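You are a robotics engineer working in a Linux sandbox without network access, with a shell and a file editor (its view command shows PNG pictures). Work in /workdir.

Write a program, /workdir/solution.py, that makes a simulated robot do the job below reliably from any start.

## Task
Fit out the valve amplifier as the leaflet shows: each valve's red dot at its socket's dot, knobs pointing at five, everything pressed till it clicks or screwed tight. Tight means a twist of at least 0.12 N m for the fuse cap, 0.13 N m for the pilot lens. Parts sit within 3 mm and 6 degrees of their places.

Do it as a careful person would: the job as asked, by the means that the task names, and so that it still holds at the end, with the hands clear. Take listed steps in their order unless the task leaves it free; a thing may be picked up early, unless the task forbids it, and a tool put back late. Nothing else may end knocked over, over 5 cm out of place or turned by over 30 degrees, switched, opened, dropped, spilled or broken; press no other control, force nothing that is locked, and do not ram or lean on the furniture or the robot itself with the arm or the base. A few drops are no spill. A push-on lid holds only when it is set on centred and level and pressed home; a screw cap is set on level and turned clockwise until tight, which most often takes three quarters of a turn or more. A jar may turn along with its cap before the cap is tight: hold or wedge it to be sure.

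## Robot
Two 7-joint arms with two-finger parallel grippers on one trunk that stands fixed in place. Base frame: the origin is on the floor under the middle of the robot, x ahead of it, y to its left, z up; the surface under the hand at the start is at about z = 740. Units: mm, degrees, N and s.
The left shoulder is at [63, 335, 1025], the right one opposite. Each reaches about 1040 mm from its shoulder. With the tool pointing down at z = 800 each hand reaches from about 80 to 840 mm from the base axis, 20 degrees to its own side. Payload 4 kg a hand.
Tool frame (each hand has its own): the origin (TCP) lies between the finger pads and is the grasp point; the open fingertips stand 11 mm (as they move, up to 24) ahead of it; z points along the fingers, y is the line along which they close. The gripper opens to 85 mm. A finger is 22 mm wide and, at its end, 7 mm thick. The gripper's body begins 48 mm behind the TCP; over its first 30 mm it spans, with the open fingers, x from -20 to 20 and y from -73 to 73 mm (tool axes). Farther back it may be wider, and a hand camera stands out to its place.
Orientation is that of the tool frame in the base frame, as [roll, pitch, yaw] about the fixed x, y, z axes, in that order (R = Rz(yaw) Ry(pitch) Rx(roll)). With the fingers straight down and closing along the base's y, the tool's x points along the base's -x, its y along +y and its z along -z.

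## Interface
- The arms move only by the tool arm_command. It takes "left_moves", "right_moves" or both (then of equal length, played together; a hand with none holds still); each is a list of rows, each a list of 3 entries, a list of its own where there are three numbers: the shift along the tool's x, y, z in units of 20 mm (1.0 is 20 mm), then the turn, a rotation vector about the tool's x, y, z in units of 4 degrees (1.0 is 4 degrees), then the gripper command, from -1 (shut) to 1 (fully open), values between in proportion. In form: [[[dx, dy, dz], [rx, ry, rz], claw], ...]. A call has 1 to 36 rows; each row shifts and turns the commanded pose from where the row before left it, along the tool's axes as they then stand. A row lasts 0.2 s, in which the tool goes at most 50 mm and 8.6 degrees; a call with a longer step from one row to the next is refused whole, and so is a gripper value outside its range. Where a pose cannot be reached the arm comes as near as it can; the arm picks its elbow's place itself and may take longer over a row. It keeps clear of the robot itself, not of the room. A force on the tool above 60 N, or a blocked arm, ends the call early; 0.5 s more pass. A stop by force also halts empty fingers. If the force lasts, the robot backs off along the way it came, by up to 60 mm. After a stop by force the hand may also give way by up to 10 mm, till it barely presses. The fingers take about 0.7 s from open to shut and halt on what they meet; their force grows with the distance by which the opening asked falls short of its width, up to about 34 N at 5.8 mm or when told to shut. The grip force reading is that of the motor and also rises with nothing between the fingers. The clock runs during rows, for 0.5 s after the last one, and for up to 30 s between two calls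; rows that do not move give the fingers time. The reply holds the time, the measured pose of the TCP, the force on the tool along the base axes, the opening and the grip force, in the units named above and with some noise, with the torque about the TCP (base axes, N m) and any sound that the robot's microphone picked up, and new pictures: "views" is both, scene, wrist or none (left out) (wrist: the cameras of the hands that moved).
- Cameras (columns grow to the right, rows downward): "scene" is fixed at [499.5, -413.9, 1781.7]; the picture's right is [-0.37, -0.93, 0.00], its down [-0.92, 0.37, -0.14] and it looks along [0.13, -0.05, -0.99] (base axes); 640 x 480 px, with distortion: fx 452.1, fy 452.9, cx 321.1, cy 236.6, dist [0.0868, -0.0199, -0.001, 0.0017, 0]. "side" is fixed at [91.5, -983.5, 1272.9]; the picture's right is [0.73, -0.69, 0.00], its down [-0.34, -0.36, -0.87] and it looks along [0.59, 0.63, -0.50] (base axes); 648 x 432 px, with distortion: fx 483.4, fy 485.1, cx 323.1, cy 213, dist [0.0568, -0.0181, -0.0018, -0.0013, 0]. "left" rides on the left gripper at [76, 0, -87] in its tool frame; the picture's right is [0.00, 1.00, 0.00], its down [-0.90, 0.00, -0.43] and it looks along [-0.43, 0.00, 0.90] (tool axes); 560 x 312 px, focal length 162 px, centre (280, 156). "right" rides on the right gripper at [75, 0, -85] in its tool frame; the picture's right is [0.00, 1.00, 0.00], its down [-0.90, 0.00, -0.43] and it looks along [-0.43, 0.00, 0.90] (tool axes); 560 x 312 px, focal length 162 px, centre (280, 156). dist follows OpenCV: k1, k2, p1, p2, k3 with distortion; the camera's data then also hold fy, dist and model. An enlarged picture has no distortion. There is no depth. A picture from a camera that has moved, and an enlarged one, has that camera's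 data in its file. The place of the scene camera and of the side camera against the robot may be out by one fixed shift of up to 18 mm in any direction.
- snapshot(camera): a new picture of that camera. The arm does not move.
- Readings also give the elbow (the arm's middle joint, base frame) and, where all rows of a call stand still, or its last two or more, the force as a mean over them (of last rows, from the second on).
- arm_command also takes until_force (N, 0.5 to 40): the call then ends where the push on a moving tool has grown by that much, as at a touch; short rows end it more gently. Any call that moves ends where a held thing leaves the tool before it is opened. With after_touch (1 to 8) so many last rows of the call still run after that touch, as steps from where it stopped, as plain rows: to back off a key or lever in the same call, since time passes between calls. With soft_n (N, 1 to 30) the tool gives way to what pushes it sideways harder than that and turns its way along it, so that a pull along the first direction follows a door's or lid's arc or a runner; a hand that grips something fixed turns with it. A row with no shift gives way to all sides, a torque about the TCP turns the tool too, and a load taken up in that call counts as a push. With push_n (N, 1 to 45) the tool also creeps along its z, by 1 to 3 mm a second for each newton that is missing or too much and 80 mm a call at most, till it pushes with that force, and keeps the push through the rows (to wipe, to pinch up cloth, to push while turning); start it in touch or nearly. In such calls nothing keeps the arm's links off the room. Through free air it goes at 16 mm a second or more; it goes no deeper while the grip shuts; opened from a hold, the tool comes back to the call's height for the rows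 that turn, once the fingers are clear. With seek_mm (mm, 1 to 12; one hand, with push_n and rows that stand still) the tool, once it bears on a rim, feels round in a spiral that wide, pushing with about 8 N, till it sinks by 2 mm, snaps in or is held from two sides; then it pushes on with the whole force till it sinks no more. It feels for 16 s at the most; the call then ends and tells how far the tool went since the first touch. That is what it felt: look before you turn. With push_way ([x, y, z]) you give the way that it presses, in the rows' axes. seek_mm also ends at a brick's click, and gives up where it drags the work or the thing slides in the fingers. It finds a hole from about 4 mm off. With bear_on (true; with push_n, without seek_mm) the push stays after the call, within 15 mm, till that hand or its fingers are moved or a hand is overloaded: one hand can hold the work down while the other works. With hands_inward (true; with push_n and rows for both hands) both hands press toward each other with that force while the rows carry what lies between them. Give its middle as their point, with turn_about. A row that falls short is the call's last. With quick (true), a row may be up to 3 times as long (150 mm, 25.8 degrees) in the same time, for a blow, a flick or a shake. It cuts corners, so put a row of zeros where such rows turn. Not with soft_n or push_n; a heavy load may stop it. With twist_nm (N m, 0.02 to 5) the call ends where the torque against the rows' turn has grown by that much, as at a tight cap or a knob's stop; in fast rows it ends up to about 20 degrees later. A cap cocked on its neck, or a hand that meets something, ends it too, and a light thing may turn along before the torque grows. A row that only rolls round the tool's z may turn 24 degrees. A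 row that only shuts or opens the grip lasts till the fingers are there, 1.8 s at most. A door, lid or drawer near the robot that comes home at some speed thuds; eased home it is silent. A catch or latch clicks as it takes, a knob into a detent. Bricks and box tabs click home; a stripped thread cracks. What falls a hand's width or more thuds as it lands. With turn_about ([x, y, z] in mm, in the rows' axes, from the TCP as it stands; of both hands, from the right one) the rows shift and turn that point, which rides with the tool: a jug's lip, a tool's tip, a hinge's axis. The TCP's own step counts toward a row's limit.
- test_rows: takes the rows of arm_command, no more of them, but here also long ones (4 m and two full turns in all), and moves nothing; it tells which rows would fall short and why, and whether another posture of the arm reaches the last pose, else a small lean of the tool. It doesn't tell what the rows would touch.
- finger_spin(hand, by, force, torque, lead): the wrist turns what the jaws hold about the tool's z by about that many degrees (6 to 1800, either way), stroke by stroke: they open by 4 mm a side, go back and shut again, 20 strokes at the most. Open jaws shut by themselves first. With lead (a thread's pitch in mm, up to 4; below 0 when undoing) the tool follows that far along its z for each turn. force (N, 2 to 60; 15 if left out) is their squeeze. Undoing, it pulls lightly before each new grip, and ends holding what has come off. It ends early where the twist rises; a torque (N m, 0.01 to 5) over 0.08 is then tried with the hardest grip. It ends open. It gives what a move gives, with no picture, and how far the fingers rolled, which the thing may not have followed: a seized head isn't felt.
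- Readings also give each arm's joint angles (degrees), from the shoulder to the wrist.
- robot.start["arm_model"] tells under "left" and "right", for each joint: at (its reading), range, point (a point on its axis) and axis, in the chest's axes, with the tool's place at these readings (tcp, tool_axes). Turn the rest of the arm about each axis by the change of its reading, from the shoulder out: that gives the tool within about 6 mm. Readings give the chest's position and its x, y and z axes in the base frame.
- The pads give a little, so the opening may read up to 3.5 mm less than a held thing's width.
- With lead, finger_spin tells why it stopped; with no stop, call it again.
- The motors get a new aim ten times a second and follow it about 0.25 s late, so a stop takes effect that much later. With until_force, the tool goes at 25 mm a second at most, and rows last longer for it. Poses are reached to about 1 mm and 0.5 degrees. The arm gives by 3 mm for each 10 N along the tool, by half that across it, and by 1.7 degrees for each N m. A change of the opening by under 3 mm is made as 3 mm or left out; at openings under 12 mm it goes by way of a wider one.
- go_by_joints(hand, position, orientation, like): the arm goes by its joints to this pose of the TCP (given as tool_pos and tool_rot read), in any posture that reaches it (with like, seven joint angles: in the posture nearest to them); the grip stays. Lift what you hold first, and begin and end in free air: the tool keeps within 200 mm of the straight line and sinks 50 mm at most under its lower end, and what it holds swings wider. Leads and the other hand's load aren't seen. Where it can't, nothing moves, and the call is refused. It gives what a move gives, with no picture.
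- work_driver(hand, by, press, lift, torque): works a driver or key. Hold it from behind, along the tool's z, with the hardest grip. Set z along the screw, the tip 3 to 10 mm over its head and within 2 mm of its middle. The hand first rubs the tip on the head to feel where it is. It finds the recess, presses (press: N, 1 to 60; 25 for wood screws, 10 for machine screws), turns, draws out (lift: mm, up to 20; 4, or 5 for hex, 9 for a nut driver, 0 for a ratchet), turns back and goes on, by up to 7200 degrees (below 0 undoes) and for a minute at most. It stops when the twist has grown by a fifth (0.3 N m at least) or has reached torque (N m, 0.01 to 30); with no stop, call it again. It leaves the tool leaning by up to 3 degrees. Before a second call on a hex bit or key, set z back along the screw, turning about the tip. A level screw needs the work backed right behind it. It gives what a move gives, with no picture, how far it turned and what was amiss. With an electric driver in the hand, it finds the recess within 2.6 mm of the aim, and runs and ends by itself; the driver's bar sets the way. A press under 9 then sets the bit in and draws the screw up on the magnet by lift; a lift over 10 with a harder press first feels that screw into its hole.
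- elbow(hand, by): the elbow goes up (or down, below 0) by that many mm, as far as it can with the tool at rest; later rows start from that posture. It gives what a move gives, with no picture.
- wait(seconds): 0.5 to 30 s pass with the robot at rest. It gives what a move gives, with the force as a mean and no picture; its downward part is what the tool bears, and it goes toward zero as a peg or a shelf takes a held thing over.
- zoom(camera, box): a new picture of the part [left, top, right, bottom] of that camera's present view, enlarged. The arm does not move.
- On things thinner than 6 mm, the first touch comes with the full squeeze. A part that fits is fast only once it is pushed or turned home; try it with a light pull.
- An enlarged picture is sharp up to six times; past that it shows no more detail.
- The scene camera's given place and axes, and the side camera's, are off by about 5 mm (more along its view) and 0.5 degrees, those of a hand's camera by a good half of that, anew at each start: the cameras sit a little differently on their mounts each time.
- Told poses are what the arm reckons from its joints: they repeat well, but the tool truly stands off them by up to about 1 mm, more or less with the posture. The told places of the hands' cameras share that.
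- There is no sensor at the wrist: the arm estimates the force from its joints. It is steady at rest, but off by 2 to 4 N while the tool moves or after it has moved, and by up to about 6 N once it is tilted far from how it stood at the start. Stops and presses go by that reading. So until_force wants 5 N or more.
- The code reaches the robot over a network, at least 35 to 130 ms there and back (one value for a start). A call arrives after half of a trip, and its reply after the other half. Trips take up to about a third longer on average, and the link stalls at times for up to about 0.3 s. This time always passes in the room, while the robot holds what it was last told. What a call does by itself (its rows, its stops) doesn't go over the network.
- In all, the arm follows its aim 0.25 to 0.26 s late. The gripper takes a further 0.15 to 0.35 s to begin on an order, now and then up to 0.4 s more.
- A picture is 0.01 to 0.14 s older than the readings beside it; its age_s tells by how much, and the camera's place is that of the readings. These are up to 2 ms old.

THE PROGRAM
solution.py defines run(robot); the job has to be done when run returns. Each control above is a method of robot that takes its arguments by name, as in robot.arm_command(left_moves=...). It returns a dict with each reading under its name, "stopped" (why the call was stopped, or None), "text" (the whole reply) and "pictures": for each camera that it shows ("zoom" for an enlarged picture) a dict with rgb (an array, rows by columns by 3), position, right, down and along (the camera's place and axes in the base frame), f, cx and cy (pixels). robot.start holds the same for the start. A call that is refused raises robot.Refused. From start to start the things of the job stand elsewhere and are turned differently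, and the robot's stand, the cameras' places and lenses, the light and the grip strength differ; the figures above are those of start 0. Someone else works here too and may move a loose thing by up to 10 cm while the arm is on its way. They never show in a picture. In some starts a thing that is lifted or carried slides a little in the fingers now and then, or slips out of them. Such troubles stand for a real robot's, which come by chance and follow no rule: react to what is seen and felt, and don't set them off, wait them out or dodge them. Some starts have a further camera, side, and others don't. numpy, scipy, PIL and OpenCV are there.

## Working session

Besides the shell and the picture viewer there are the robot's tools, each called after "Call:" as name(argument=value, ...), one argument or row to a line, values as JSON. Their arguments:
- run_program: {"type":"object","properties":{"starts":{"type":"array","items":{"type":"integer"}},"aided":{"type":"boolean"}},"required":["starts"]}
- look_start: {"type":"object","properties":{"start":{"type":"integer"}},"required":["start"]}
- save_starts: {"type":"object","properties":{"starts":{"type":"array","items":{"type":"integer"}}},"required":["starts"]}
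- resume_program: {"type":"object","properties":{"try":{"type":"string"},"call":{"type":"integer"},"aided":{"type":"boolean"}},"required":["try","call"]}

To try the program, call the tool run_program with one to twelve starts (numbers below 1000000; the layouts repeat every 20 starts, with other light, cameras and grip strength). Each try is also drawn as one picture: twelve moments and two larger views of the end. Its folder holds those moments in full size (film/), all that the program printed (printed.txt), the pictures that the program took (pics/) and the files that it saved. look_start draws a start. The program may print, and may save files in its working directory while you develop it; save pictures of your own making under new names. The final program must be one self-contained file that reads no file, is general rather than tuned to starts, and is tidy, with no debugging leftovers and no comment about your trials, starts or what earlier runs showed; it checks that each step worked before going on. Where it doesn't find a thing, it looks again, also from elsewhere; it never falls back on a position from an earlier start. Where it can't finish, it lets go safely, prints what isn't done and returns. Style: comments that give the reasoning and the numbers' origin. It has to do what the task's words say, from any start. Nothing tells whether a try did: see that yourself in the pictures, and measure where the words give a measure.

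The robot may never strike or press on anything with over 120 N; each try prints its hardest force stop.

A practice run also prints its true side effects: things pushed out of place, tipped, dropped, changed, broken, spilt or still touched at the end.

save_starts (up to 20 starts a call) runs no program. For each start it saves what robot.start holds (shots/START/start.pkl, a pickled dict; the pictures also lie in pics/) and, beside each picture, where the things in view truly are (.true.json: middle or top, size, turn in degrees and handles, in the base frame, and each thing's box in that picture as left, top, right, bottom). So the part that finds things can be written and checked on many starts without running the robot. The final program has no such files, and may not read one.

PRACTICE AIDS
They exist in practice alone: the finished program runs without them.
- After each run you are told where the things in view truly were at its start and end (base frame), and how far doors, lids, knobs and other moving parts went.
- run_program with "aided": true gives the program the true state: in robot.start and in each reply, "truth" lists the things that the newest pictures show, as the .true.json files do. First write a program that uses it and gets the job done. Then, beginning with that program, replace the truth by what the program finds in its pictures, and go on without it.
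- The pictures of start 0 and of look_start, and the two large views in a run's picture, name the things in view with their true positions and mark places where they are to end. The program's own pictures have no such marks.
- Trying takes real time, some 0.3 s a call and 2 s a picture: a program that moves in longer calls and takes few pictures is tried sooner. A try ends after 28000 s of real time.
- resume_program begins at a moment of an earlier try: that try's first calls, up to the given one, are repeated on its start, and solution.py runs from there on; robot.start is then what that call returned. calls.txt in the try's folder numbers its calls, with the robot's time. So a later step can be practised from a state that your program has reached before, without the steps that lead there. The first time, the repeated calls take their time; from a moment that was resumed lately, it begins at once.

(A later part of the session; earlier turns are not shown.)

```bash
cd /workdir; cat src/25_parts.py src/30_pictures.py
```

```text
# ---------------------------------------------------------------- the kit
# Sizes were measured on enlarged pictures of the parts, to about half a millimetre.


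def valve(name, base, radius, length, micas, droop, dot):
    """Pins and base, clear glass, gold rods up to the grey anode between two mica discs, a mirrored dome."""
    start, shoulder = base[-1].corners[:, 2].max(), length - 0.55 * radius
    dome = [(shoulder + 0.55 * radius * np.sin(a), radius * np.cos(a)) for a in (0, 0.45, 0.9, 1.35)]
    return Shape(name, *base, drum(start, shoulder, radius, clear=True), drum(start + 1, micas[0] - 1.5, 2.8, "gold"),
                 drum(*micas, 0.68 * radius, "smoky"), *[drum(h - 0.5, h + 0.5, radius - 2.2, "glint") for h in micas],
                 lathe(dome, (None, None, "grey", "bright", "grey")), droop=droop, dot=dot)


RECTIFIER = valve("rectifier valve", [drum(0, 12, 9.5), drum(12, 31, 16.5, "brown")], 14.5, 86, (41.5, 70.5), 3.5, (16.5, 22))
POWER = valve("power valve", [drum(0, 12, 9.5), drum(12, 31, 16.5, "black")], 15.5, 100, (41.5, 83.5), 2, (16.5, 22))
PREAMP = valve("preamp valve", [drum(0, 7, 6.2, bottom="smoky")], 10.5, 56, (16.8, 44.3), 1, (10.5, 28.8))
CAN = Shape("shield can", drum(0, 56, 14.5, "bright", "bright", "black"))
BULB = Shape("pilot bulb", drum(0, 10, 4.4),
             lathe([(10, 4.4), (15, 5.3), (20, 5.2), (23.5, 3.7), (25, 1.5)], (None, *["white"] * 5)))
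FUSE = Shape("fuse", drum(0, 6, 3.1, "pale", None, "pale"), drum(6, 26, 3, clear=True), drum(26, 32, 3.1, "pale", "pale"))
LENS = Shape("pilot lens", drum(0, 12, 9.5, "grey"), lathe([(12, 9.5), (25, 9.5), (29, 5.5)], (None, *["green"] * 3)))
CAP = Shape("fuse cap", drum(0, 20.5, 9.7, "black", "black", "black"))
KNOB = Shape("knob", drum(0, 13, 11.1, "red", "red", "red"),
             prism([(-13.6, -5), (-2.5, -5.75), (17.5, -1.2), (17.5, 1.2), (-2.5, 5.75), (-13.6, 5)], (13, 21), "red", "red", 2),
             block((0, 16.4), (-0.9, 0.9), (21, 21.2), None, "white", 1.5), turned=False)
RACK = Shape("valve rack", block((-91, 91), (-56, 56), (0, 22), None, "pine"), turned=False)
STAND = Shape("rail stand", block((-40.5, 40.5), (-63, 63), (0, 20), None, "pine"), turned=False)
FUSE_BLOCK = Shape("fuse block", block((-48.5, 48.5), (-20, 20), (0, 16), None, "pine", 5), turned=False)


def rod(start, end):
    """A piece of a rail's chromed tube, in its x-z plane."""
    ring = level(np.arange(20) * 18.0) @ turn([0, 1, 0], np.degrees(np.arctan2(end[0] - start[0], end[1] - start[1]))).T * 4
    return Solid([ring + (x, 0, z) for x, z in (start, end)], (None, "bright", None), 3)


# A rail's x axis lies along its bar. Its bends have a radius of 16.
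ARCH = [(-48, 120), (-45.9, 128), (-40, 133.9), (-32, 136), (32, 136), (40, 133.9), (45.9, 128), (48, 120)]
RAIL = Shape("guard rail", *[drum(0, 120, 4, "bright", at=(x, 0)) for x in (-48, 48)],
             *map(rod, ARCH, ARCH[1:]), turned=False)

PLATE = 53.5  # the chassis plate above the bench
# Places on the plate, from its middle: x to the rear, y to the left.
OCTAL_SOCKETS = [(55, 47), (55, -4), (55, -55)]
NOVAL_SOCKETS = [(-6, 20), (-6, -32), (-6, -84)]
SOCKET_DOTS = np.array([(x - 25.5, y, 0) for x, y in OCTAL_SOCKETS] + [(x - 20, y, 0) for x, y in NOVAL_SOCKETS])
FUSE_HOLDER, PILOT_HOLDER = (-12, 100), (-62, 100)
SHAFTS = [(-65, 30), (-65, -35), (-65, -100)]
RAIL_PLACES = [(0, -167), (0, 167)]  # the far one first, or the near one would be in its way
CHASSIS = Shape("chassis", block((-95, 95), (-180, 180), (-PLATE, 0), step=40),
                block((27, 88), (82, 154), (0, 62), step=40), block((30, 88), (-154, -92), (0, 56), step=40),
                *[drum(0, 12.8, 16.5, at=p) for p in OCTAL_SOCKETS], *[drum(0, 14.3, 12, at=p) for p in NOVAL_SOCKETS],
                drum(0, 8, 11, at=FUSE_HOLDER), drum(0, 8.5, 11, at=PILOT_HOLDER), *[drum(0, 15, 5, at=p) for p in SHAFTS])
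# The ledge behind the chassis and the leaflet on it, in the chassis' frame.
LEDGE = Shape("ledge", block((128, 250), (-700, 700), (-PLATE, 30), step=200), block((145, 250), (-230, 220), (30, 200), step=200))
# ---------------------------------------------------------------- pictures


class Camera:
    """What is learnt about the hand camera at the start: how it truly sits on its mount (a shift,
    and a turn in hundredths of a radian, along its own axes) and what it shows for neutral grey."""

    def __init__(self):
        self.error = np.zeros(6)
        self.neutral = vec(150, 150, 150)


class Picture:
    def __init__(self, data, camera, hand=None):
        self.rgb, self.f = data["rgb"], data["f"]
        self.centre = vec(data["cx"], data["cy"]) - 0.5  # array indices count from a pixel's middle
        self.told_eye = np.array(data["position"], float)
        self.told_axes = Rotation.from_matrix(np.c_[data["right"], data["down"], data["along"]]).as_matrix()
        self.camera, self.hand, self.layers = camera, hand, None
        self.correct(camera.error)
        self.grain = np.clip((self.eye[2] - 760) / max(-self.axes[2, 2], 0.5) / self.f, 0.1, 2)  # mm to a pixel

    def correct(self, error):
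        self.eye = self.told_eye + self.told_axes @ error[:3]
        self.axes = self.told_axes @ Rotation.from_rotvec(error[3:] / 100).as_matrix()

    def pixels(self, points):
        q = (points - self.eye) @ self.axes
        return (self.f * q[..., :2] / np.maximum(q[..., 2:], 1) + self.centre).astype(np.float32)

    def on_level(self, pixels, z):
        ways = np.c_[(pixels - self.centre) / self.f, np.ones(len(pixels))] @ self.axes.T
        return self.eye + ways * (z - self.eye[2]) / ways[:, 2:]

    def holds(self, points, border=2):
        pixels = self.pixels(points)
        return np.all((pixels > border) & (pixels < vec(*self.rgb.shape[1::-1]) - 1 - border), -1)

    def shows(self, points, others=()):
        shown = self.holds(points)
        for thing in [*others, self.hand] if self.hand else others:
            shown[shown] = ~thing.hides(points[shown], self.eye)
        return shown

    def prepare(self):
        """Lightness and two colour ratios as logarithms, which shade and exposure hardly change;
        from them, how well each pixel fits each of COLOURS, from -1 to 1."""
        if self.layers is not None:
            return
        rgb = cv2.GaussianBlur(self.rgb.astype(np.float32), (0, 0), 0.7)
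        s = np.log((rgb + 3) / self.camera.neutral).astype(np.float32)
        unclipped = 1 - ramp(rgb.min(2), 205, 235)
        light, a, b = s.mean(2), (s[..., 0] - s[..., 1]) * unclipped, (s[..., 2] - s[..., 1]) * unclipped
        grey, pale = 1 - ramp(np.hypot(a, b), 0.06, 0.125), 1 - ramp(np.hypot(a, b), 0.16, 0.32)
        self.tone = np.dstack([light, a, b])
        red = ramp(a + 1.5 * np.minimum(b, 0), 0.22, 0.42)  # a valve's dot speaks neither for it nor against
        self.layers = 2 * np.concatenate([
            grey + red / 2,
            grey * ramp(light, -1.35, -1.05) * (1 - ramp(light, -0.1, 0.3)) + red / 2,
            grey * ramp(light, -0.6, -0.25) + red / 2,
            pale * ramp(light, -0.8, -0.5),
            (1 - ramp(np.hypot(a - 0.03, b + 0.03), 0.09, 0.15)) * (1 - ramp(light, -0.75, -0.45)),
            pale * ramp(light, -0.35, -0.05),
            red,
            ramp(-a, 0.2, 0.5),
            ramp(a, 0.3, 0.4) * (1 - ramp(a + 1.5 * b, 0.3, 0.5)) * ramp(b, -0.6, -0.45),
            ramp(-a - b, 0.055, 0.1) * (1 - ramp(a, 0.28, 0.36)) * ramp(a, 0.07, 0.12),
            ramp(-b, 0.04, 0.14),
            ramp(light - cv2.GaussianBlur(light, (0, 0), 2.5 / self.grain), 0.02, 0.15)]).astype(np.float32) - 1

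    def likeness(self, points, colours):
        self.prepare()
        pixels = self.pixels(points).reshape(-1, points.shape[-2], 2)
        pixels[..., 1] = np.clip(pixels[..., 1], 0, len(self.rgb) - 1) + colours * len(self.rgb)
        return cv2.remap(self.layers, pixels, None, cv2.INTER_LINEAR).reshape(points.shape[:-1])

    def tones(self, points):
        self.prepare()
        pixels = self.pixels(points).reshape(-1, points.shape[-2], 2)
        return cv2.remap(self.tone, pixels, None, cv2.INTER_LINEAR, borderMode=cv2.BORDER_REPLICATE).reshape(points.shape)


class Sight:
    """What one picture should show of a thing, and how well it does."""

    def __init__(self, thing, picture, others):
        self.picture = picture
        skin, edges = thing.shape.seen_from(thing.local(picture.eye))
        self.skin = skin[picture.shows(thing.at(skin[:, :3]), others)]
        self.edges = edges[picture.shows(thing.at(edges[:, :3]), others)]
        self.share = self.skin[:, 4].sum() / (skin[:, 4].sum() + 1e-9) if len(self.edges) else 0.0
        self.pixel = np.linalg.norm(thing.middle - picture.eye) / picture.f

    def scores(self, feet, axes, blur):
        """For each trial pose: the colours' fit (-1 to 1) plus the contrast across the edges (0 to 1)."""
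        def placed(local):
            return feet[:, None] + local @ axes.transpose(0, 2, 1)

        colours = self.picture.likeness(placed(self.skin[:, :3]), self.skin[:, 3])
        reach = self.edges[:, 3:6] * max(self.pixel, blur)
        jump = self.picture.tones(placed(self.edges[:, :3] + reach)) - self.picture.tones(placed(self.edges[:, :3] - reach))
        contrast = np.tanh(np.linalg.norm(jump * np.float32([1.5, 4, 4]), axis=-1))
        return np.average(colours, 1, self.skin[:, 4]) + np.average(contrast, 1, self.edges[:, 6])


def freedoms_of(thing, height=False):
    """The ways in which a thing at rest can be off: rows of a shift and a turn."""
    rows = [0, 1] + [2] * height
    if not thing.standing or not thing.shape.turned:
        rows.append(5)
    return np.eye(6)[rows]


def fit(thing, pictures, others=(), freedoms=None, step=2.0, finest=0.12):
    """The thing, moved to where it matches the pictures best: a pattern search with shrinking
    steps. A turn counts by how far it moves the thing's ends."""
    freedoms = freedoms_of(thing) if freedoms is None else freedoms
    pattern = grid(*[(0, -1, 1)] * len(freedoms)) @ freedoms
    sights = None
    for _ in range(40):
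        if sights is None:
            sights = [s for s in (Sight(thing, p, others) for p in pictures) if s.share > 0.15]
        if not sights:
            thing = thing.moved(0)
            thing.score = -1.0
            break
        turnings = Rotation.from_rotvec(pattern[:, 3:] * step / thing.shape.size).as_matrix()
        feet = thing.middle + pattern[:, :3] * step + turnings @ (thing.foot - thing.middle)
        axes = turnings @ thing.axes
        scores = np.average([s.scores(feet, axes, 0.6 * step) for s in sights], 0, [s.share for s in sights])
        best = int(np.argmax(scores))
        thing = Thing(thing.shape, feet[best], axes[best])
        thing.score = scores[best]
        if best == 0:
            if step <= finest * 1.1:
                break
            step /= 2
            sights = None if 0.4 < step <= 0.8 else sights
    return thing


def prominence(thing, pictures, others):
    """How much better the thing matches where it is than a little to either side. Unlike the score
    itself, that stays low on a patch that merely has its colour."""
    sights = [s for s in (Sight(thing, p, others) for p in pictures) if s.share > 0.15]
    feet = thing.foot + np.r_[[0 * UP], 6 * level(np.arange(0, 360, 45))]
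    scores = np.mean([s.scores(feet, thing.axes[None], 0) for s in sights], 0) if sights else np.zeros(2)
    return scores[0] - scores[1:].mean()


def with_dot(part, pictures, others=()):
    """The standing valve, turned so that its x axis points to its red dots: one on the dome at two
    thirds of the glass' radius, one on its side. None if neither shows."""
    shape, around = part.shape, level(np.arange(360.0))
    glass = np.linalg.norm(shape.solids[-1].corners[0, :2])
    dots = [(0.66 * glass, shape.length - 0.13 * glass, 0.42, 0.91), (*shape.dot, 1.0, 0.0)]
    found = np.zeros(3)
    for picture in pictures:
        for radius, height, outward, upward in dots:
            middles = part.at(around * radius + UP * height)
            slant = np.sum((around * outward + UP * upward) @ part.axes.T * unit(picture.eye - middles), 1)
            strips = middles[:, None] + np.linspace(-3, 3, 7)[:, None] * ((UP * outward - around * upward) @ part.axes.T)[:, None]
            red = (picture.likeness(strips, np.full(7, COLOURS.index("red"))).mean(1) + 1) / 2 * picture.shows(middles, others)
            peak = np.argmax(red * (slant > 0.3))
            if slant[peak] > 0.3 and red[peak] > 0.5 and red[peak] - red[[peak - 70, peak - 290]].max() > 0.35:
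                near = around @ around[peak] > np.cos(5.5 / radius)  # a dot is 7 mm wide
                found += unit(red[near] @ around[near]) * (slant[peak] * radius) ** 2
    if not found.any():
        return None
    return part.moved(0, turn(part.axes[:, 2], azimuth_of(found)))


def centred(valve, picture):
    """The standing valve, shifted and leant across the line of sight till its two long sides lie
    on edges that mirror each other. A dot's bearing is only as good as that: 0.2 mm make a degree."""
    shape, eye, step = valve.shape, valve.local(picture.eye), 0.125
    toward, dome = unit(eye * [1, 1, 0]), shape.solids[-1].corners[0]
    across, heights = np.cross(UP, toward), np.arange(15, dome[2])
    radii = np.where(heights < 31, shape.dot[0], dome[0])[:, None]
    near = radii / np.linalg.norm(eye[:2])
    edges = []
    for side in (-1, 1):
        outline = radii * (toward * near + side * across * np.sqrt(1 - near ** 2)) + np.outer(heights, UP)
        tones = ndimage.uniform_filter1d(picture.tones(valve.at(outline[:, None] + np.outer(np.arange(-48, 49) * step, across))), 5, 0)
        edge = np.tanh(np.linalg.norm(ndimage.gaussian_filter1d(tones, 1.5, 1, order=1) * [70, 140, 140], axis=-1))
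        edges.append(edge - ndimage.uniform_filter1d(edge, 20, 1))
    shifts, outward = np.arange(-30, 31)[:, None], np.arange(-14, 9)
    mirrored = np.sum(edges[0][:, 48 + shifts - outward] * edges[1][:, 48 + shifts + outward], -1)
    trials = grid(np.arange(-16, 17), np.arange(-24, 25))
    lines = np.clip(np.rint(trials[:, :1] + trials[:, 1:] * heights / shape.length).astype(int) + 30, 0, 60)
    shift, lean = trials[mirrored[np.arange(len(heights)), lines].sum(1).argmax()] * step
    return Thing(shape, valve.at(across * shift), valve.axes @ turn(toward, -np.degrees(lean / shape.length)))


def lid_likeness(can, picture):
    """How much the end of the lying can that faces the camera looks like the closed one. That
    mirrors the bench round a small dark hole; the open end is dark all over."""
    end = UP * can.shape.length * (can.local(picture.eye)[2] > can.shape.length / 2)
    ring = level(np.arange(0, 360.0, 15))
    hole, face = (np.median(picture.tones(can.at(end + ring * radius))[:, 0]) for radius in (2, 9.5))
    return 2 * face - hole
```

```bash
cd /workdir; cat src/40_bench.py
```

```text
# ---------------------------------------------------------------- what stands where

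HOLDERS = {RACK: 1, STAND: 1, FUSE_BLOCK: 1}
KIT = {RECTIFIER: 1, POWER: 2, PREAMP: 3, CAN: 3, LENS: 1, KNOB: 3, CAP: 1, BULB: 1, FUSE: 1, RAIL: 2}
BIG_VALVES = [RECTIFIER, POWER]
# Holes in the holders: x, y and the height at which a part's foot rests in them.
HOLES = {RACK: [(BIG_VALVES, x, y, 8) for x in (-60, 0, 60) for y in (-28, 28)]
         + [([PREAMP], x, y, 14) for x in (-60, 0, 60) for y in (-28, 28)],
         FUSE_BLOCK: [([FUSE], x, 0, 4) for x in (-30, 30)], STAND: []}
MAP_CORNER, MAP_SIZE = vec(150, -1100), np.array([850, 1300])  # the right arm's part of the bench
LEAST_SCORE = 0.55  # true matches score 0.7 to 1.6


def upright(shape, foot, yaw=0.0):
    return Thing(shape, foot, turn(UP, yaw))


def resting(shape, under, axes):
    """In this attitude, with its middle over the point `under` and its lowest point level with that."""
    low = (shape.hull - UP * shape.length / 2) @ axes[2]
    return Thing(shape, under - UP * low.min() - axes[:, 2] * shape.length / 2, axes)


def lying(shape, under, azimuth):
    """On its side, with its top toward the azimuth."""
    return resting(shape, under, turn(UP, azimuth) @ turn([0, 1, 0], 90 + shape.droop))


def rests_of(shape):
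    """The ways in which a part can come to rest, each with the yaws that make a difference. A knob
    rolls on its skirt till its nose or its tail touches, or sits on its tail."""
    ways = [(0, 0), (180, 0), (90 + shape.droop, 0)]
    if not shape.turned:
        ways = [(90, 90)] if shape is RAIL else [*ways[:2], (77, 180), (90, 60), (90, -60), (90, 110), (90, -110)]
    return [[turn(UP, yaw) @ turn([0, 1, 0], tilt) @ turn(UP, spin) for yaw in ([0] if shape.turned and tilt % 180 == 0 else range(0, 360, 12))]
            for tilt, spin in ways]


def covers(thing, points, border=0.0):
    """Which of the points lie over or under the thing."""
    outline = cv2.convexHull(thing.at(thing.shape.hull)[:, :2].astype(np.float32))[:, 0]
    outward = unit((np.roll(outline, -1, 0) - outline) @ [[0, -1], [1, 0]])
    covered = np.linalg.norm(points[:, :2] - thing.middle[:2], axis=1) < thing.shape.size + border
    covered[covered] = (points[covered, :2] @ outward.T - np.sum(outward * outline, 1)).max(1) < border
    return covered


def overlap(one, other):
    """Whether two findings claim the same space. A part may stand in a holder or lie on it."""
    small, large = sorted((one, other), key=lambda t: t.shape.size)
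    if {one.shape, other.shape} == {STAND, RAIL}:
        return False
    if large.shape in HOLDERS and small.shape not in HOLDERS:
        return small.foot[2] < large.foot[2] + 2 + small.shape.radius * (not small.standing) and covers(large, small.middle[None])[0]
    core = small.at(UP * np.linspace(0.25, 0.75, 3)[:, None] * small.shape.length)
    return covers(large, core, 0.6 * small.shape.radius * small.shape.turned).any()


def template(thing, count=40):
    """A few points of the thing as seen from above, and a ring of points just outside it."""
    skin, _ = thing.shape.seen_from(thing.local(thing.middle + 350 * UP))
    total = np.cumsum(skin[:, 4])
    skin = skin[np.searchsorted(total, spread(count, 1) * total[-1])]
    hull, ways = thing.at(thing.shape.hull), level(np.arange(16) * 22.5)
    middle = thing.at(skin[:, :3]).mean(0)
    outside = middle + ways * (((hull - middle) @ ways.T).max(0) + 3)[:, None]
    return thing.at(skin[:, :3]), skin[:, 3], outside


def guesses(thing, yaws, spots, pictures, others, count):
    """Copies of the thing, which is given at the origin, on those spots and with those yaws at
    which its colours fit best."""
    inside, colours, outside = template(thing)
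    core = np.argsort(np.linalg.norm(inside[:, :2], axis=1))[:12]
    main = np.bincount(colours[core].astype(int)).argmax()
    eyes = np.array([p.eye for p in pictures])
    slant = np.linalg.norm(spots[:, None, :2] - eyes[:, :2], axis=-1) / (eyes[:, 2] - spots[:, 2:])
    slant[~np.array([p.holds(spots + thing.middle, 12) for p in pictures]).T] = np.inf
    rows = [np.zeros((0, 5))]
    for i, picture in enumerate(pictures):
        mine = spots[(slant.argmin(1) == i) & np.isfinite(slant[:, i])]
        probe = np.r_[[[0, 0, 0]], level(np.arange(6) * 60.0) * min(thing.shape.radius / 2, 8)] + UP * inside[core, 2].mean()
        for part in np.array_split(mine, len(mine) // 20000 + 1) if len(mine) else []:
            part = part[picture.likeness(part[:, None] + probe, np.full(7, main)).mean(1) > -0.3]
            part = part[picture.shows(part + probe[0], others)]
            for yaw in yaws if len(part) else []:
                turning = turn(UP, yaw).T
                score = (picture.likeness(part[:, None] + inside @ turning, colours).mean(1)
                         - 0.4 * picture.likeness(part[:, None] + outside @ turning, np.full(len(outside), main)).mean(1))
                rows.append(np.c_[part, 0 * score + yaw, score][score > 0.35])
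    rows, found = np.concatenate(rows), []
    while len(rows) and len(found) < count:
        best = rows[rows[:, 4].argmax()]
        turning = turn(UP, best[3])
        found.append(Thing(thing.shape, best[:3] + turning @ thing.foot, turning @ thing.axes))
        apart = np.linalg.norm(rows[:, :2] - best[:2], axis=1) > max(0.8 * thing.shape.radius, 0.3 * thing.shape.length, 6)
        rows = rows[apart | (np.abs(wrap(rows[:, 3] - best[3])) > 50) & (not thing.standing or thing.shape in HOLDERS)]
    return found


class Bench:
    """The chassis, the things that are known to be round it, and whatever else is in the way."""

    def __init__(self, chassis):
        self.chassis, self.level = chassis, chassis.foot[2] - PLATE
        self.ledge = Thing(LEDGE, chassis.foot, chassis.axes)
        self.loose, self.fitted, self.mistaken = [], [], []
        self.clutter, self.common = np.zeros(MAP_SIZE // 2, bool), None

    def things(self, *but):
        return [t for t in [self.chassis, self.ledge, *self.loose, *self.fitted] if t not in but]

    def parts(self, *shapes):
        return [t for t in self.loose if t.shape in shapes]

    def missing(self, shape):
        return {**HOLDERS, **KIT}[shape] - sum(t.shape is shape for t in self.loose + self.fitted)

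    def replace(self, old, new=None):
        self.loose = [t for t in self.loose if t is not old] + ([new] if new else [])

    def free_spots(self, step, leftmost):
        spots = self.chassis.at(np.insert(grid(np.arange(-470, 125, step), np.arange(-540, leftmost, step)), 2, -PLATE, 1))
        for thing in [self.chassis, *self.loose]:
            spots = spots[~covers(thing, spots)]
        return spots

    def refit(self, thing, pictures, step=2.0):
        """Fits the thing to the two pictures that look down on it most steeply."""
        pictures = [p for p in pictures if p.shows(np.array([thing.foot, thing.middle, thing.top])).all()]
        pictures.sort(key=lambda p: angle_between(p.eye - thing.middle, UP))
        return fit(thing, pictures[:2], self.things(thing, self.ledge), step=step, finest=0.25)

    def recognise(self, part, pictures):
        """The best reading of a part in close pictures. From afar the two big valves look alike, and
        what lies may have been taken end for end, or may be propped up on something."""
        shapes, others = BIG_VALVES if part.shape in BIG_VALVES else [part.shape], self.things(part, self.ledge)
        if part.standing:
            return max((fit(Thing(s, part.foot, part.axes), pictures, others) for s in shapes), key=lambda t: t.score)
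        way, under = azimuth_of(part.axes[:, 2]), self.ground(part.middle[None])[0]
        trials = [lying(shape, under + level(way) * slide, way + flip + skew) for shape in shapes
                  for flip in (0, 180) for slide, skew in ((0, 0), (-8, 0), (8, 0), (0, -15), (0, 15))]
        flat = fit(max((fit(t, pictures[:1], others, finest=0.5) for t in trials), key=lambda t: t.score), pictures, others, step=1)
        propped = fit(flat, pictures, others, np.r_[freedoms_of(flat, True), [[0, 0, 0, *flat.axes[:, 1]]]])
        return propped if propped.score > flat.score + 0.15 and propped.middle[2] > flat.middle[2] + 2 else flat

    def ground(self, points):
        """The points, at the height of what a part would lie on there."""
        points = np.insert(points[:, :2], 2, self.level, 1)
        for thing in [*self.parts(*HOLDERS), self.chassis]:
            points[covers(thing, points, -2), 2] = thing.at(thing.shape.solids[0].corners)[:, 2].max()
        return points

    def make_out(self, part, views):
        """The best reading of a part that may rest any way up, on anything, and only roughly there.
        The first view, from above, sifts the places and attitudes; all views then decide."""
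        shape, others, found = part.shape, self.things(part, self.ledge), []
        offsets = grid(*[np.linspace(-1, 1, 15) * (14 + 0.4 * shape.size)] * 2)
        spots = self.ground(part.middle[:2] + offsets)
        for other in [t for t in others if t.shape in KIT]:
            spots = spots[~covers(other, spots, -3)]
        for attitudes in rests_of(shape) if len(spots) else []:
            trials = []
            for axes in attitudes:
                sight = Sight(resting(shape, np.median(spots, 0), axes), views[0], [])
                feet = spots + resting(shape, 0 * UP, axes).foot
                scores = sight.scores(feet, axes[None], 2) if sight.share else [-1]
                trials.append((np.max(scores), Thing(shape, feet[np.argmax(scores)], axes)))
            for _, trial in sorted(trials, key=lambda t: -t[0])[:3]:
                found.append(fit(trial, views, others, freedoms_of(trial, True), 4, 1))
        if not found:
            return None
        best = max(found, key=lambda t: t.score)
        flat = fit(resting(shape, self.ground(best.middle[None])[0], best.axes), views, others, step=1)
        free = fit(best, views, others, np.r_[np.eye(6)[:3], np.c_[np.zeros((3, 3)), best.axes.T][:3 - shape.turned]], finest=0.25)
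        return free if free.score > flat.score + 0.12 else flat

    def candidates(self, shape, pictures, widely):
        # From 390 mm left of the chassis on lie the guitar's own knobs, which look like parts from afar.
        spots = self.free_spots(5 if shape in HOLDERS else 2.5, 540 if widely else 480 if shape in BIG_VALVES else 390)
        holes = [holder.at(vec(*place)) + vec(*off, 0) for holder in self.parts(*HOLDERS)
                 for shapes, *place in HOLES[holder.shape] if shape in shapes for off in grid(*[(-4, -2, 0, 2, 4)] * 2)]
        trials = [(upright(shape, 0 * UP), [0], np.array(holes), 1)] if holes else []
        if shape in HOLDERS:
            trials.append((upright(shape, 0 * UP), range(0, 180, 10), spots, 2))
        elif shape is not FUSE:
            trials.append((upright(shape, 0 * UP), [0] if shape.turned else range(0, 360, 20), spots, 1))
        if shape.turned and (widely or shape not in (CAP, BULB, FUSE)):
            trials.append((lying(shape, 0 * UP, 0), range(0, 360, 15), spots, 2))
        return [guess for thing, yaws, where, times in trials
                for guess in guesses(thing, yaws, where, pictures, self.things(self.ledge), times * (self.missing(shape) + 5))]

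    def search(self, pictures, widely=False):
        """Adds the best matches for the missing things. Large and plain ones go first, since a small
        part also matches a patch of a large one; the two big valves compete with each other."""
        for shapes in ([RACK], [STAND], [FUSE_BLOCK], [LENS], [KNOB], [CAN], BIG_VALVES, [PREAMP], [CAP], [BULB], [FUSE]):
            found = [self.refit(t, pictures, 4.0 if shape in HOLDERS else 2.0) for shape in shapes if self.missing(shape) > 0
                     for t in self.candidates(shape, pictures, widely)
                     if not any(overlap(t, o) for o in self.loose + [m for m in self.mistaken if m.shape is shape])]
            for thing in sorted(found, key=lambda t: -t.score):
                if thing.score < LEAST_SCORE or self.missing(thing.shape) < 1 or any(overlap(thing, t) for t in self.loose):
                    continue
                if thing.shape.dot and thing.standing and not with_dot(thing, pictures):
                    continue
                # The ledge is of nearly the same wood as the holders.
                if thing.shape in HOLDERS and covers(self.ledge, thing.at(thing.shape.hull), -6).any():
                    continue
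                if thing.shape is STAND and self.missing(RAIL) > widely and not any(r.score > 0 for r in self.rails_in(thing, pictures)):
                    continue
                self.loose.append(thing)
            for stand in self.parts(STAND) if shapes == [STAND] else []:
                self.loose += self.rails_in(stand, pictures)[:self.missing(RAIL)]

    def rails_in(self, stand, pictures):
        """The rails in the stand that are not known yet, the best match first and those out of sight last."""
        rails = [self.refit(upright(RAIL, stand.at(vec(x, 0, 4)), stand.yaw + 90), pictures, 4.0) for x in (-24, 24)]
        rails = [r for r in rails if not -1 < r.score < LEAST_SCORE and not any(overlap(r, t) for t in self.parts(RAIL))]
        return sorted(rails, key=lambda r: -r.score)

    def gone(self, pictures, *but):
        """The known things that these pictures show plainly not to be where they were."""
        found = []
        for thing in self.parts(*HOLDERS, *KIT):
            sights = [Sight(thing, p, self.things(thing, self.ledge)) for p in pictures
                      if thing not in but and p.holds(thing.middle) and angle_between(p.eye - thing.middle, UP) < 45]
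            plain = [s.picture for s in sights if s.share > 0.7]
            if plain:
                now = self.refit(thing, plain, 1.0)
                if -1 < now.score < LEAST_SCORE - 0.2 or np.linalg.norm(now.middle - thing.middle) > 4:
                    found.append(thing)
        return found

    def map_clutter(self, pictures):
        """The bench and the mats are the common colours; any other patch is something standing there."""
        cells = np.insert(grid(*[np.arange(0, n, 2) for n in MAP_SIZE]) + MAP_CORNER + 0.5, 2, self.level + 12, 1)
        slant = np.array([np.where(p.holds(cells), np.linalg.norm(unit(p.eye - cells)[:, :2], axis=1), 1) for p in pictures])
        views = []
        for i, picture in enumerate(pictures):
            mine = np.flatnonzero((slant.argmin(0) == i) & (slant[i] < 0.55))
            mine = mine[:len(mine) // 100 * 100]
            if len(mine):
                colour = picture.tones(cells[mine].reshape(-1, 100, 3)).reshape(-1, 3)[:, 1:]
                views.append((picture, mine, tuple(np.clip(colour * 50 + 50, 0, 99).astype(int).T)))
        if self.common is None:
            counts = np.zeros((100, 100))
            for picture, mine, (a, b) in views:
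                np.add.at(counts, (a[::7], b[::7]), picture.shows(cells[mine[::7]], self.things()))
            self.common = ndimage.binary_dilation(counts > 0.002 * counts.sum(), iterations=2)
        odd = self.clutter.ravel().copy()
        for picture, mine, bins in views:
            odd[mine] = ~self.common[bins]
            mine = mine[odd[mine]]
            odd[mine] = picture.shows(cells[mine], self.things())
        for thing in self.loose:
            odd[odd] = ~covers(thing, cells[odd], 4)
        self.clutter = ndimage.binary_opening(odd.reshape(self.clutter.shape), np.ones((3, 3)))
```

```bash
cd /workdir; cat src/45_relief.py src/50_arm.py src/55_holds.py
```

```text
@functools.lru_cache(64)
def heights_of(thing):
    """For each solid of the thing: the map's cells under it and the height of its top there."""
    found = []
    for solid in thing.shape.solids:
        corners = thing.at(solid.corners)[:, :2] - MAP_CORNER
        low, high = np.clip([corners.min(0), corners.max(0) + 2], 0, MAP_SIZE).astype(int)
        cells = grid(np.arange(low[0], high[0]), np.arange(low[1], high[1]))
        enter, leave = solid.crossing(thing.local(np.insert(cells + MAP_CORNER, 2, 0, 1)), thing.axes[2:])
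        found.append((tuple(cells[leave > enter].astype(int).T), leave[leave > enter]))
    return found


class Relief:
    """Heights above the bench in cells of 1 mm, grown sideways by each of MARGINS. What is above
    them is clear, and stays clear on the way straight up."""

    MARGINS = (1, 2, 3, 5, 10)

    def __init__(self, level_z, things=(), clutter=None):
        self.level = float(level_z)
        heights = np.zeros(MAP_SIZE, np.uint8)
        if clutter is not None:
            heights[:] = 25 * np.kron(clutter, np.ones((2, 2), np.uint8))  # the guitar's knobs and their block
            heights[:, -150:] = 100  # the guitar
        for thing in things:
            for cells, top in heights_of(thing):
                heights[cells] = np.maximum(heights[cells], np.clip(np.ceil(top - level_z), 0, 255))
        self.grown = {m: cv2.dilate(heights, cv2.getStructuringElement(cv2.MORPH_ELLIPSE, (2 * m + 1,) * 2)) for m in self.MARGINS}

    def under(self, points, margin):
        cells = np.clip(np.rint(points[..., :2] - MAP_CORNER.astype(np.float32)).astype(np.int32), 0, MAP_SIZE - 1)
        return self.level + self.grown[margin][cells[..., 0], cells[..., 1]]

    def gaps(self, points, positions, axes, margin):
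        """For each tool pose, how far the tool's points are above the grown relief."""
        frames = np.float32(np.concatenate([axes, (positions - [*MAP_CORNER, self.level])[..., None]], -1))
        points, gaps = np.float32(np.insert(points, 3, 1, 1).T), []
        for i in range(0, len(frames), 20):
            x, y, z = frames[i:i + 20].transpose(1, 0, 2) @ points
            gaps += list((z - cv2.remap(self.grown[margin], y, x, cv2.INTER_NEAREST, borderMode=cv2.BORDER_REPLICATE)).min(1))
        return np.array(gaps)

    def room(self, points, positions, axes):
        """For each tool pose, the widest margin (up to 5) that it keeps; 0 if it would touch."""
        room, clear = np.zeros(len(positions)), np.arange(len(positions))
        for margin in self.MARGINS[:-1]:
            clear = clear[self.gaps(points, positions[clear], axes[clear], margin) > 1 + 0.2 * margin]
            room[clear] = margin
        return room
# ---------------------------------------------------------------- the arm


def fingertip(width):
    """How far the fingertips stand ahead of the TCP: they swing on links 57 mm long."""
    return np.sqrt(57.15 ** 2 - (width / 2 - 5.5) ** 2) - 32.5


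@functools.lru_cache(None)
def fingers(width):
    tip, solids = fingertip(width), []
    for side in (-1, 1):
        for half, thickness, back in ((11, 8, (0, 18)), (11, 11, (18, 28)), (12, 14, (28, 38)), (19.5, 14, (38, 62)),
                                      (13.5, 23, (40, 45)), (13.5, 31, (45, 62))):
            solids.append(block((-half, half), (side * width / 2, side * (width / 2 + thickness)),
                                (tip - back[1], tip - back[0]), step=3 if half < 13 else 6))
    return Shape("fingers", *solids)


# The gripper's body, the wrist and the camera, in the tool's frame.
BODY = Shape("hand", block((-20, 20), (-66, 66), (-95, -48)), drum(-360, -78, 47), block((40, 100), (-26, 26), (-115, -72)))


@functools.lru_cache(None)
def hand_points(*widths):
    return np.concatenate([BODY.hull[::3]] + [fingers(round(w)).hull for w in widths])


class Arm:
    """The right arm. Rows are steps from the pose last asked for, so that pose is kept in `aim`."""

    def __init__(self, robot):
        self.robot, self.camera, self.clicked = robot, Camera(), False
        self.shunned = []  # poses at which a grip has failed
        self.read(robot.start)
        self.aim, self.opening = (self.position, self.axes), self.width
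        self.first = Picture(robot.start["pictures"]["right"], self.camera)
        self.eye, self.eye_axes = (self.first.eye - self.position) @ self.axes, self.axes.T @ self.first.axes
        model, chest = robot.start["arm_model"]["right"], np.array(robot.start["chest position"])
        base, shoulder, _, elbow, _, wrist, _ = np.array(model["point"])
        shoulder = vec(*base[:2], shoulder[2])
        self.shoulder = chest + shoulder @ np.array(robot.start["chest axes"])
        self.nimble = self.shoulder + vec(450, -150, -50)  # here the joints are in the middle of their ranges
        self.links = np.linalg.norm([elbow - shoulder, wrist - elbow, model["tcp"] - wrist], axis=1)

    def read(self, reply):
        self.position = np.array(reply["right_tool_pos"], float)
        self.axes = Rotation.from_euler("xyz", reply["right_tool_rot"], degrees=True).as_matrix()
        self.width, self.force = reply["right_width"], np.array(reply["right_force"])
        self.stopped = reply["stopped"] or ""
        self.clicked |= "heard: snap" in reply["text"]
        return reply

    def wrist_joints(self, positions, axes):
        """Reach to spare, and about the last three joints' angles with the elbow up."""
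        upper, fore, hand = self.links
        fingers_way = axes[..., 2]
        line = positions - hand * fingers_way - self.shoulder
        distance = np.linalg.norm(line, axis=-1, keepdims=True)
        side = unit(np.cross(UP, line))
        bend = np.arccos(np.clip((distance ** 2 + fore ** 2 - upper ** 2) / (2 * distance * fore), -1, 1))
        forearm = unit(line) * np.cos(bend) + np.cross(side, unit(line)) * np.sin(bend)
        hinge = unit(np.cross(forearm, fingers_way))

        def angle(a, b, about):
            return np.degrees(np.arctan2(np.sum(np.cross(a, b) * about, -1), np.sum(a * b, -1)))

        spare = np.minimum(upper + fore - distance[..., 0], distance[..., 0] - 270)
        return spare, angle(side, hinge, -forearm), angle(forearm, fingers_way, hinge), angle(hinge, -axes[..., 1], -fingers_way)

    def reaches(self, positions, axes, slack=1.0):
        """The limits are 175, 117 and 175 degrees; the arm picks its elbow itself, hence the margins."""
        spare, q5, q6, q7 = self.wrist_joints(positions, axes)
        return (spare > 5 * slack) & (np.abs(q5) < 125 - 15 * slack) & (q6 > 18 + 8 * slack) & (q6 < 116 - 4 * slack) & (np.abs(q7) < 170 - 15 * slack)

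    def send(self, rows, **options):
        claw = float(np.clip(self.opening / 42.5 - 1, -1, 1))
        self.read(self.robot.arm_command(right_moves=[[*row, claw] for row in rows], views="none", **options))
        if self.stopped or "push_n" in options:
            self.aim = self.position, self.axes

    def rest(self, rows=1, **options):
        self.send([[[0, 0, 0], [0, 0, 0]]] * rows, **options)

    def follow(self, poses, step=40.0, **options):
        """Goes through the poses in straight lines. Returns False if a stop ended that early."""
        rows, (position, axes) = [], self.aim
        for goal, goal_axes in poses:
            turning = Rotation.from_matrix(axes.T @ goal_axes).as_rotvec()
            n = int(max(np.linalg.norm(goal - position) / step, np.degrees(np.linalg.norm(turning)) / 8.4)) + 1
            for _ in range(n):
                rows.append([(axes.T @ (goal - position) / n / 20).tolist(), (np.degrees(turning) / n / 4).tolist()])
                axes = axes @ Rotation.from_rotvec(turning / n).as_matrix()
            position = goal
        rows += [[[0, 0, 0], [0, 0, 0]]] * 2  # the arm is still creeping half a second after its last step
        for first in range(0, len(rows), 36):
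            self.send(rows[first:first + 36], **options)
            if self.stopped:
                return False
        # The joints stick by up to 0.7 mm either way, so a reading corrects the aim only in part.
        error = Rotation.from_matrix(self.axes @ axes.T).as_rotvec()
        share = 0.3 if np.linalg.norm(self.position - position) < 4 and np.linalg.norm(error) < 0.04 else 1.0
        self.aim = position + share * (self.position - position), Rotation.from_rotvec(share * error).as_matrix() @ axes
        return True

    def go(self, position, axes=None, step=40.0, **options):
        """A short straight move that has to arrive."""
        if not self.follow([(position, self.aim[1] if axes is None else axes)], step, **options):
            raise Trouble(self.stopped)

    def by_joints(self, position, axes):
        """Goes to the pose in a fresh posture, when rows have led a joint to its limit."""
        line, (_, q5, q6, q7) = position - self.shoulder, self.wrist_joints(position, axes)
        self.read(self.robot.go_by_joints(
            hand="right", position=position.tolist(), orientation=Rotation.from_matrix(axes).as_euler("xyz", degrees=True).tolist(),
            like=[float(q) for q in (azimuth_of(line), 45, 0, 70, q5, q6, q7)]))
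        self.aim = self.position, self.axes

    def feel(self, position, force=6.0):
        """Creeps toward the position; tells whether it touched something on the way."""
        return not self.follow([(position, self.aim[1])], 2.0, until_force=force)

    def press(self, force, rows=10, **options):
        """Pushes straight down, giving way sideways so that the part finds its own line."""
        self.rest(rows, push_n=force, push_way=(self.axes.T @ -UP).tolist(), **options)

    def grip(self, opening):
        self.opening = opening
        self.rest()

    def picture(self, point=None, across=170.0):
        """An enlarged picture that is `across` mm high at the point."""
        seen = ((point - self.position) @ self.axes - self.eye) @ self.eye_axes
        scale, whole = self.first.f / max(seen[2], 1), vec(*self.first.rgb.shape[1::-1])
        half = whole / 2 * np.clip(across * scale / whole[1], 1 / 6, 1)
        middle = np.clip(self.first.centre + scale * seen[:2], half, whole - half)
        reply = self.robot.zoom(camera="right", box=[*(middle - half).tolist(), *(middle + half).tolist()])
        return Picture(reply["pictures"]["zoom"], self.camera, Thing(fingers(round(self.width)), self.position, self.axes))
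# ---------------------------------------------------------------- ways to hold a part

# width: between the pads. depths: of the fingertips below the top, the best first. home: the
# foot's height over the plate when fitted. entry: how much higher it may first touch something.
# loose: how much higher it may rest when it is in its hole. push: the force that takes it
# home. ending: how one knows that it is there.
Handling = collections.namedtuple("Handling", "width depths home entry loose push ending")
HANDLING = {
    RECTIFIER: Handling(29, (34, 28, 22), 1.8, 12, 9, 30, "click"),
    POWER: Handling(31, (34, 28, 22), 1.8, 12, 9, 30, "click"),
    PREAMP: Handling(21, (28, 22, 17), 1.5, 14, 6, 22, "click"),
    CAN: Handling(29, (26, 20), 4.5, 54, 1.5, 22, "click"),
    KNOB: Handling(12, (9, 7), 4, 12, 2, 18, "click"),
    BULB: Handling(10.5, (11, 9), 0, 10, 1, 10, "depth"),
    FUSE: Handling(6.3, (8, 6), -11.5, 21, 11, 8, "depth"),
    CAP: Handling(19.5, (11,), 3.2, 19, 4, 6, "tight"),
    LENS: Handling(19, (18, 15), 3, 23, 6, 6, "tight"),
    RAIL: Handling(8, (14,), -19.5, 21, 19, 20, "depth"),
}
GAPS = (3.5, 6, 10)  # between each open finger and the part

# The tool's pose in the part's frame, the width between the pads, and the opening on the way there.
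Hold = collections.namedtuple("Hold", "position axes width opening")


def way_in(axes):
    """The steepest direction, upward, that leaves the part midway between the fingers."""
    return unit(UP - axes[..., 1] * axes[..., 2:, 1])


def rate_poses(positions, axes, width, arm, relief):
    """For each tool pose: what it costs to grip or let go there (infinite where the hand can't be),
    and the best opening."""
    costs, openings = np.full(positions.shape[:-1], np.inf), np.zeros(positions.shape[:-1])
    trial = arm.reaches(positions, axes) & arm.reaches(positions + 60 * UP, axes, 0.5) & (axes[..., 2, 2] < 0)
    trial[trial] = relief.room(hand_points(width), positions[trial], axes[trial]) > 0
    rise = 30 - relief.gaps(hand_points(width + 20), positions[trial], axes[trial], 10)  # on the way there
    trial[trial] = arm.reaches(positions[trial] + np.outer(rise, UP), axes[trial], 0)
    for gap in GAPS:
        points, room = hand_points(width, width + 2 * gap), np.zeros(trial.shape)
        room[trial] = relief.room(points, positions[trial], axes[trial])
        tilted = (room > 0) & (np.abs(axes[..., 2, 1]) > 0.1)
        room[tilted] = np.minimum(room[tilted], relief.room(points, positions[tilted] + 25 * way_in(axes[tilted]), axes[tilted]))
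        # Things are placed to about a millimetre, so the first few millimetres of room count most.
        cost = 10 / np.maximum(room, 1e-9) + 8 / gap
        better = (room > 0) & (cost < costs)
        costs[better], openings[better] = cost[better], width + 2 * gap
        trial &= room > 0
    for position, shunned_axes in arm.shunned:
        costs += 6 * (np.linalg.norm(positions - position, axis=-1) < 8) * (np.sum(axes * shunned_axes, (-2, -1)) > 2.9)
    return costs + np.abs(arm.wrist_joints(positions, axes)[3]) / 150, openings


class Holds:
    """A table of holds. The fingers' middle line runs through `points`, and the tips reach `past` them."""

    def __init__(self, width, axes, points, past, costs):
        self.width, self.axes, self.costs = width, axes, costs
        self.positions = points - axes[..., 2] * (fingertip(width) - past)[..., None]

    def rate(self, part, arm, relief):
        return rate_poses(part.at(self.positions), part.axes @ self.axes, self.width, arm, relief)

    def best(self, costs, openings):
        """The least cost, with the holds' own added, and its hold."""
        costs = costs + self.costs
        i = np.unravel_index(costs.argmin(), costs.shape)
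        return costs[i], Hold(self.positions[i], self.axes[i], self.width, openings[i])


@functools.lru_cache(None)
def top_holds(shape):
    """Holds of a standing part, a row for each heading. The closing line stays level, or the pads
    would tilt the part. A valve feels eight-sided, with a corner at its dot, and turns in the
    fingers unless it is held by two flats. A part that is screwed has to be on the tool's axis."""
    if shape is RAIL:
        return rail_holds()
    how = HANDLING[shape]
    headings = np.arange(22.5, 360, 45) if shape.dot else np.arange(0, 360, 15) if shape.turned else vec(0, 180)
    pitch, depth = grid((0, 8, -8, 12, -12, 16, -16, 20, -20, 26, -26, 34, -34, 44, -44), how.depths).T
    past = np.minimum(10, 0.4 * depth)
    return Holds(how.width, attitude(headings[:, None], pitch), np.outer(shape.length - depth + past, UP), past, np.abs(pitch) / 12 + (max(how.depths) - depth) / 10)


def can_stand(hold):
    """Whether the hand, in this hold, stays above the bench when the part is stood up."""
    return hold.position[2] + (hand_points(hold.width, hold.width + 20) @ hold.axes[2]).min() > 3 and abs(hold.axes[2, 1]) < 0.1


@functools.lru_cache(None)
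def side_holds(shape):
    """Holds across a lying part, whose x axis points down. Those that let it be stood up at once
    lean toward its top; with the others it has to be laid down again, which costs more."""
    width = round(2 * shape.radius, 1)
    roll, flip, pitch, share, past = grid((0, 15, -15, 30, -30), (0, 180), (45, 54, 62, 70, 80, 90, 105, 120),
                                          (0.3, 0.42, 0.55, 0.68, 0.8), (8, 5, 2.5, 0.5)).T
    axes = attitude(roll + flip, np.where(flip, -pitch, pitch))
    beyond = np.where(pitch < 90, 1 - share, -share) * shape.length * np.cos(np.radians(pitch)) + shape.radius + past - fingertip(width)
    fits = (beyond < 44) & (np.minimum(share, 1 - share) * shape.length > min(11, 0.4 * shape.length))  # clear of the palm, well on the pads
    costs = np.abs(pitch - 65) / 20 + 6 * np.abs(share - 0.55) + np.exp(1 - past / 2.5) + np.abs(roll) / 15
    holds = Holds(width, axes[fits], np.outer(share[fits] * shape.length, UP), past[fits], costs[fits])
    holds.costs += [0 if can_stand(Hold(*pose, width, 0)) else 6 for pose in zip(holds.positions, holds.axes)]
    return holds


@functools.lru_cache(None)
def end_holds(shape):
    """Holds of a lying part by its two ends, for one that has no room beside it. The pads, 22 mm
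    wide, may be off its middle."""
    flip, lean, off, past = grid((1, -1), (0, 10, -10, 20, -20, 32, -32, 45, -45), (0, 3, -3, 6, -6), (6, 3)).T
    closing = np.outer(flip, UP)
    axes = np.stack([np.cross(closing, level(lean)), closing, level(lean)], -1)
    points = level(lean + 90) * off[:, None] + UP * shape.length / 2
    return Holds(shape.length, axes, points, past, 7 + np.abs(lean) / 20 + np.abs(off) / 3 + 3 / past)


@functools.lru_cache(None)
def rail_holds():
    """Holds of a rail by the middle of its bar, a row for each lean along it. The stand is so far off
    that the hand may have to lean across the bar as well; the first column doesn't."""
    flip, pitch = grid((0, 180), (10, 18, 26, 34)).T
    roll = np.array(sorted(range(-30, 31, 2), key=abs))
    axes = attitude(flip[:, None], pitch[:, None], roll)
    return Holds(8, axes, UP * 136 + 0 * axes[..., 2], np.full(axes.shape[:2], 15.0), pitch[:, None] / 20 + np.abs(roll) / 4)


def holds_for(part):
    if part.standing:
        return [top_holds(part.shape)]
    return [side_holds(part.shape)] + ([end_holds(part.shape)] if part.shape.length < 65 else [])
```

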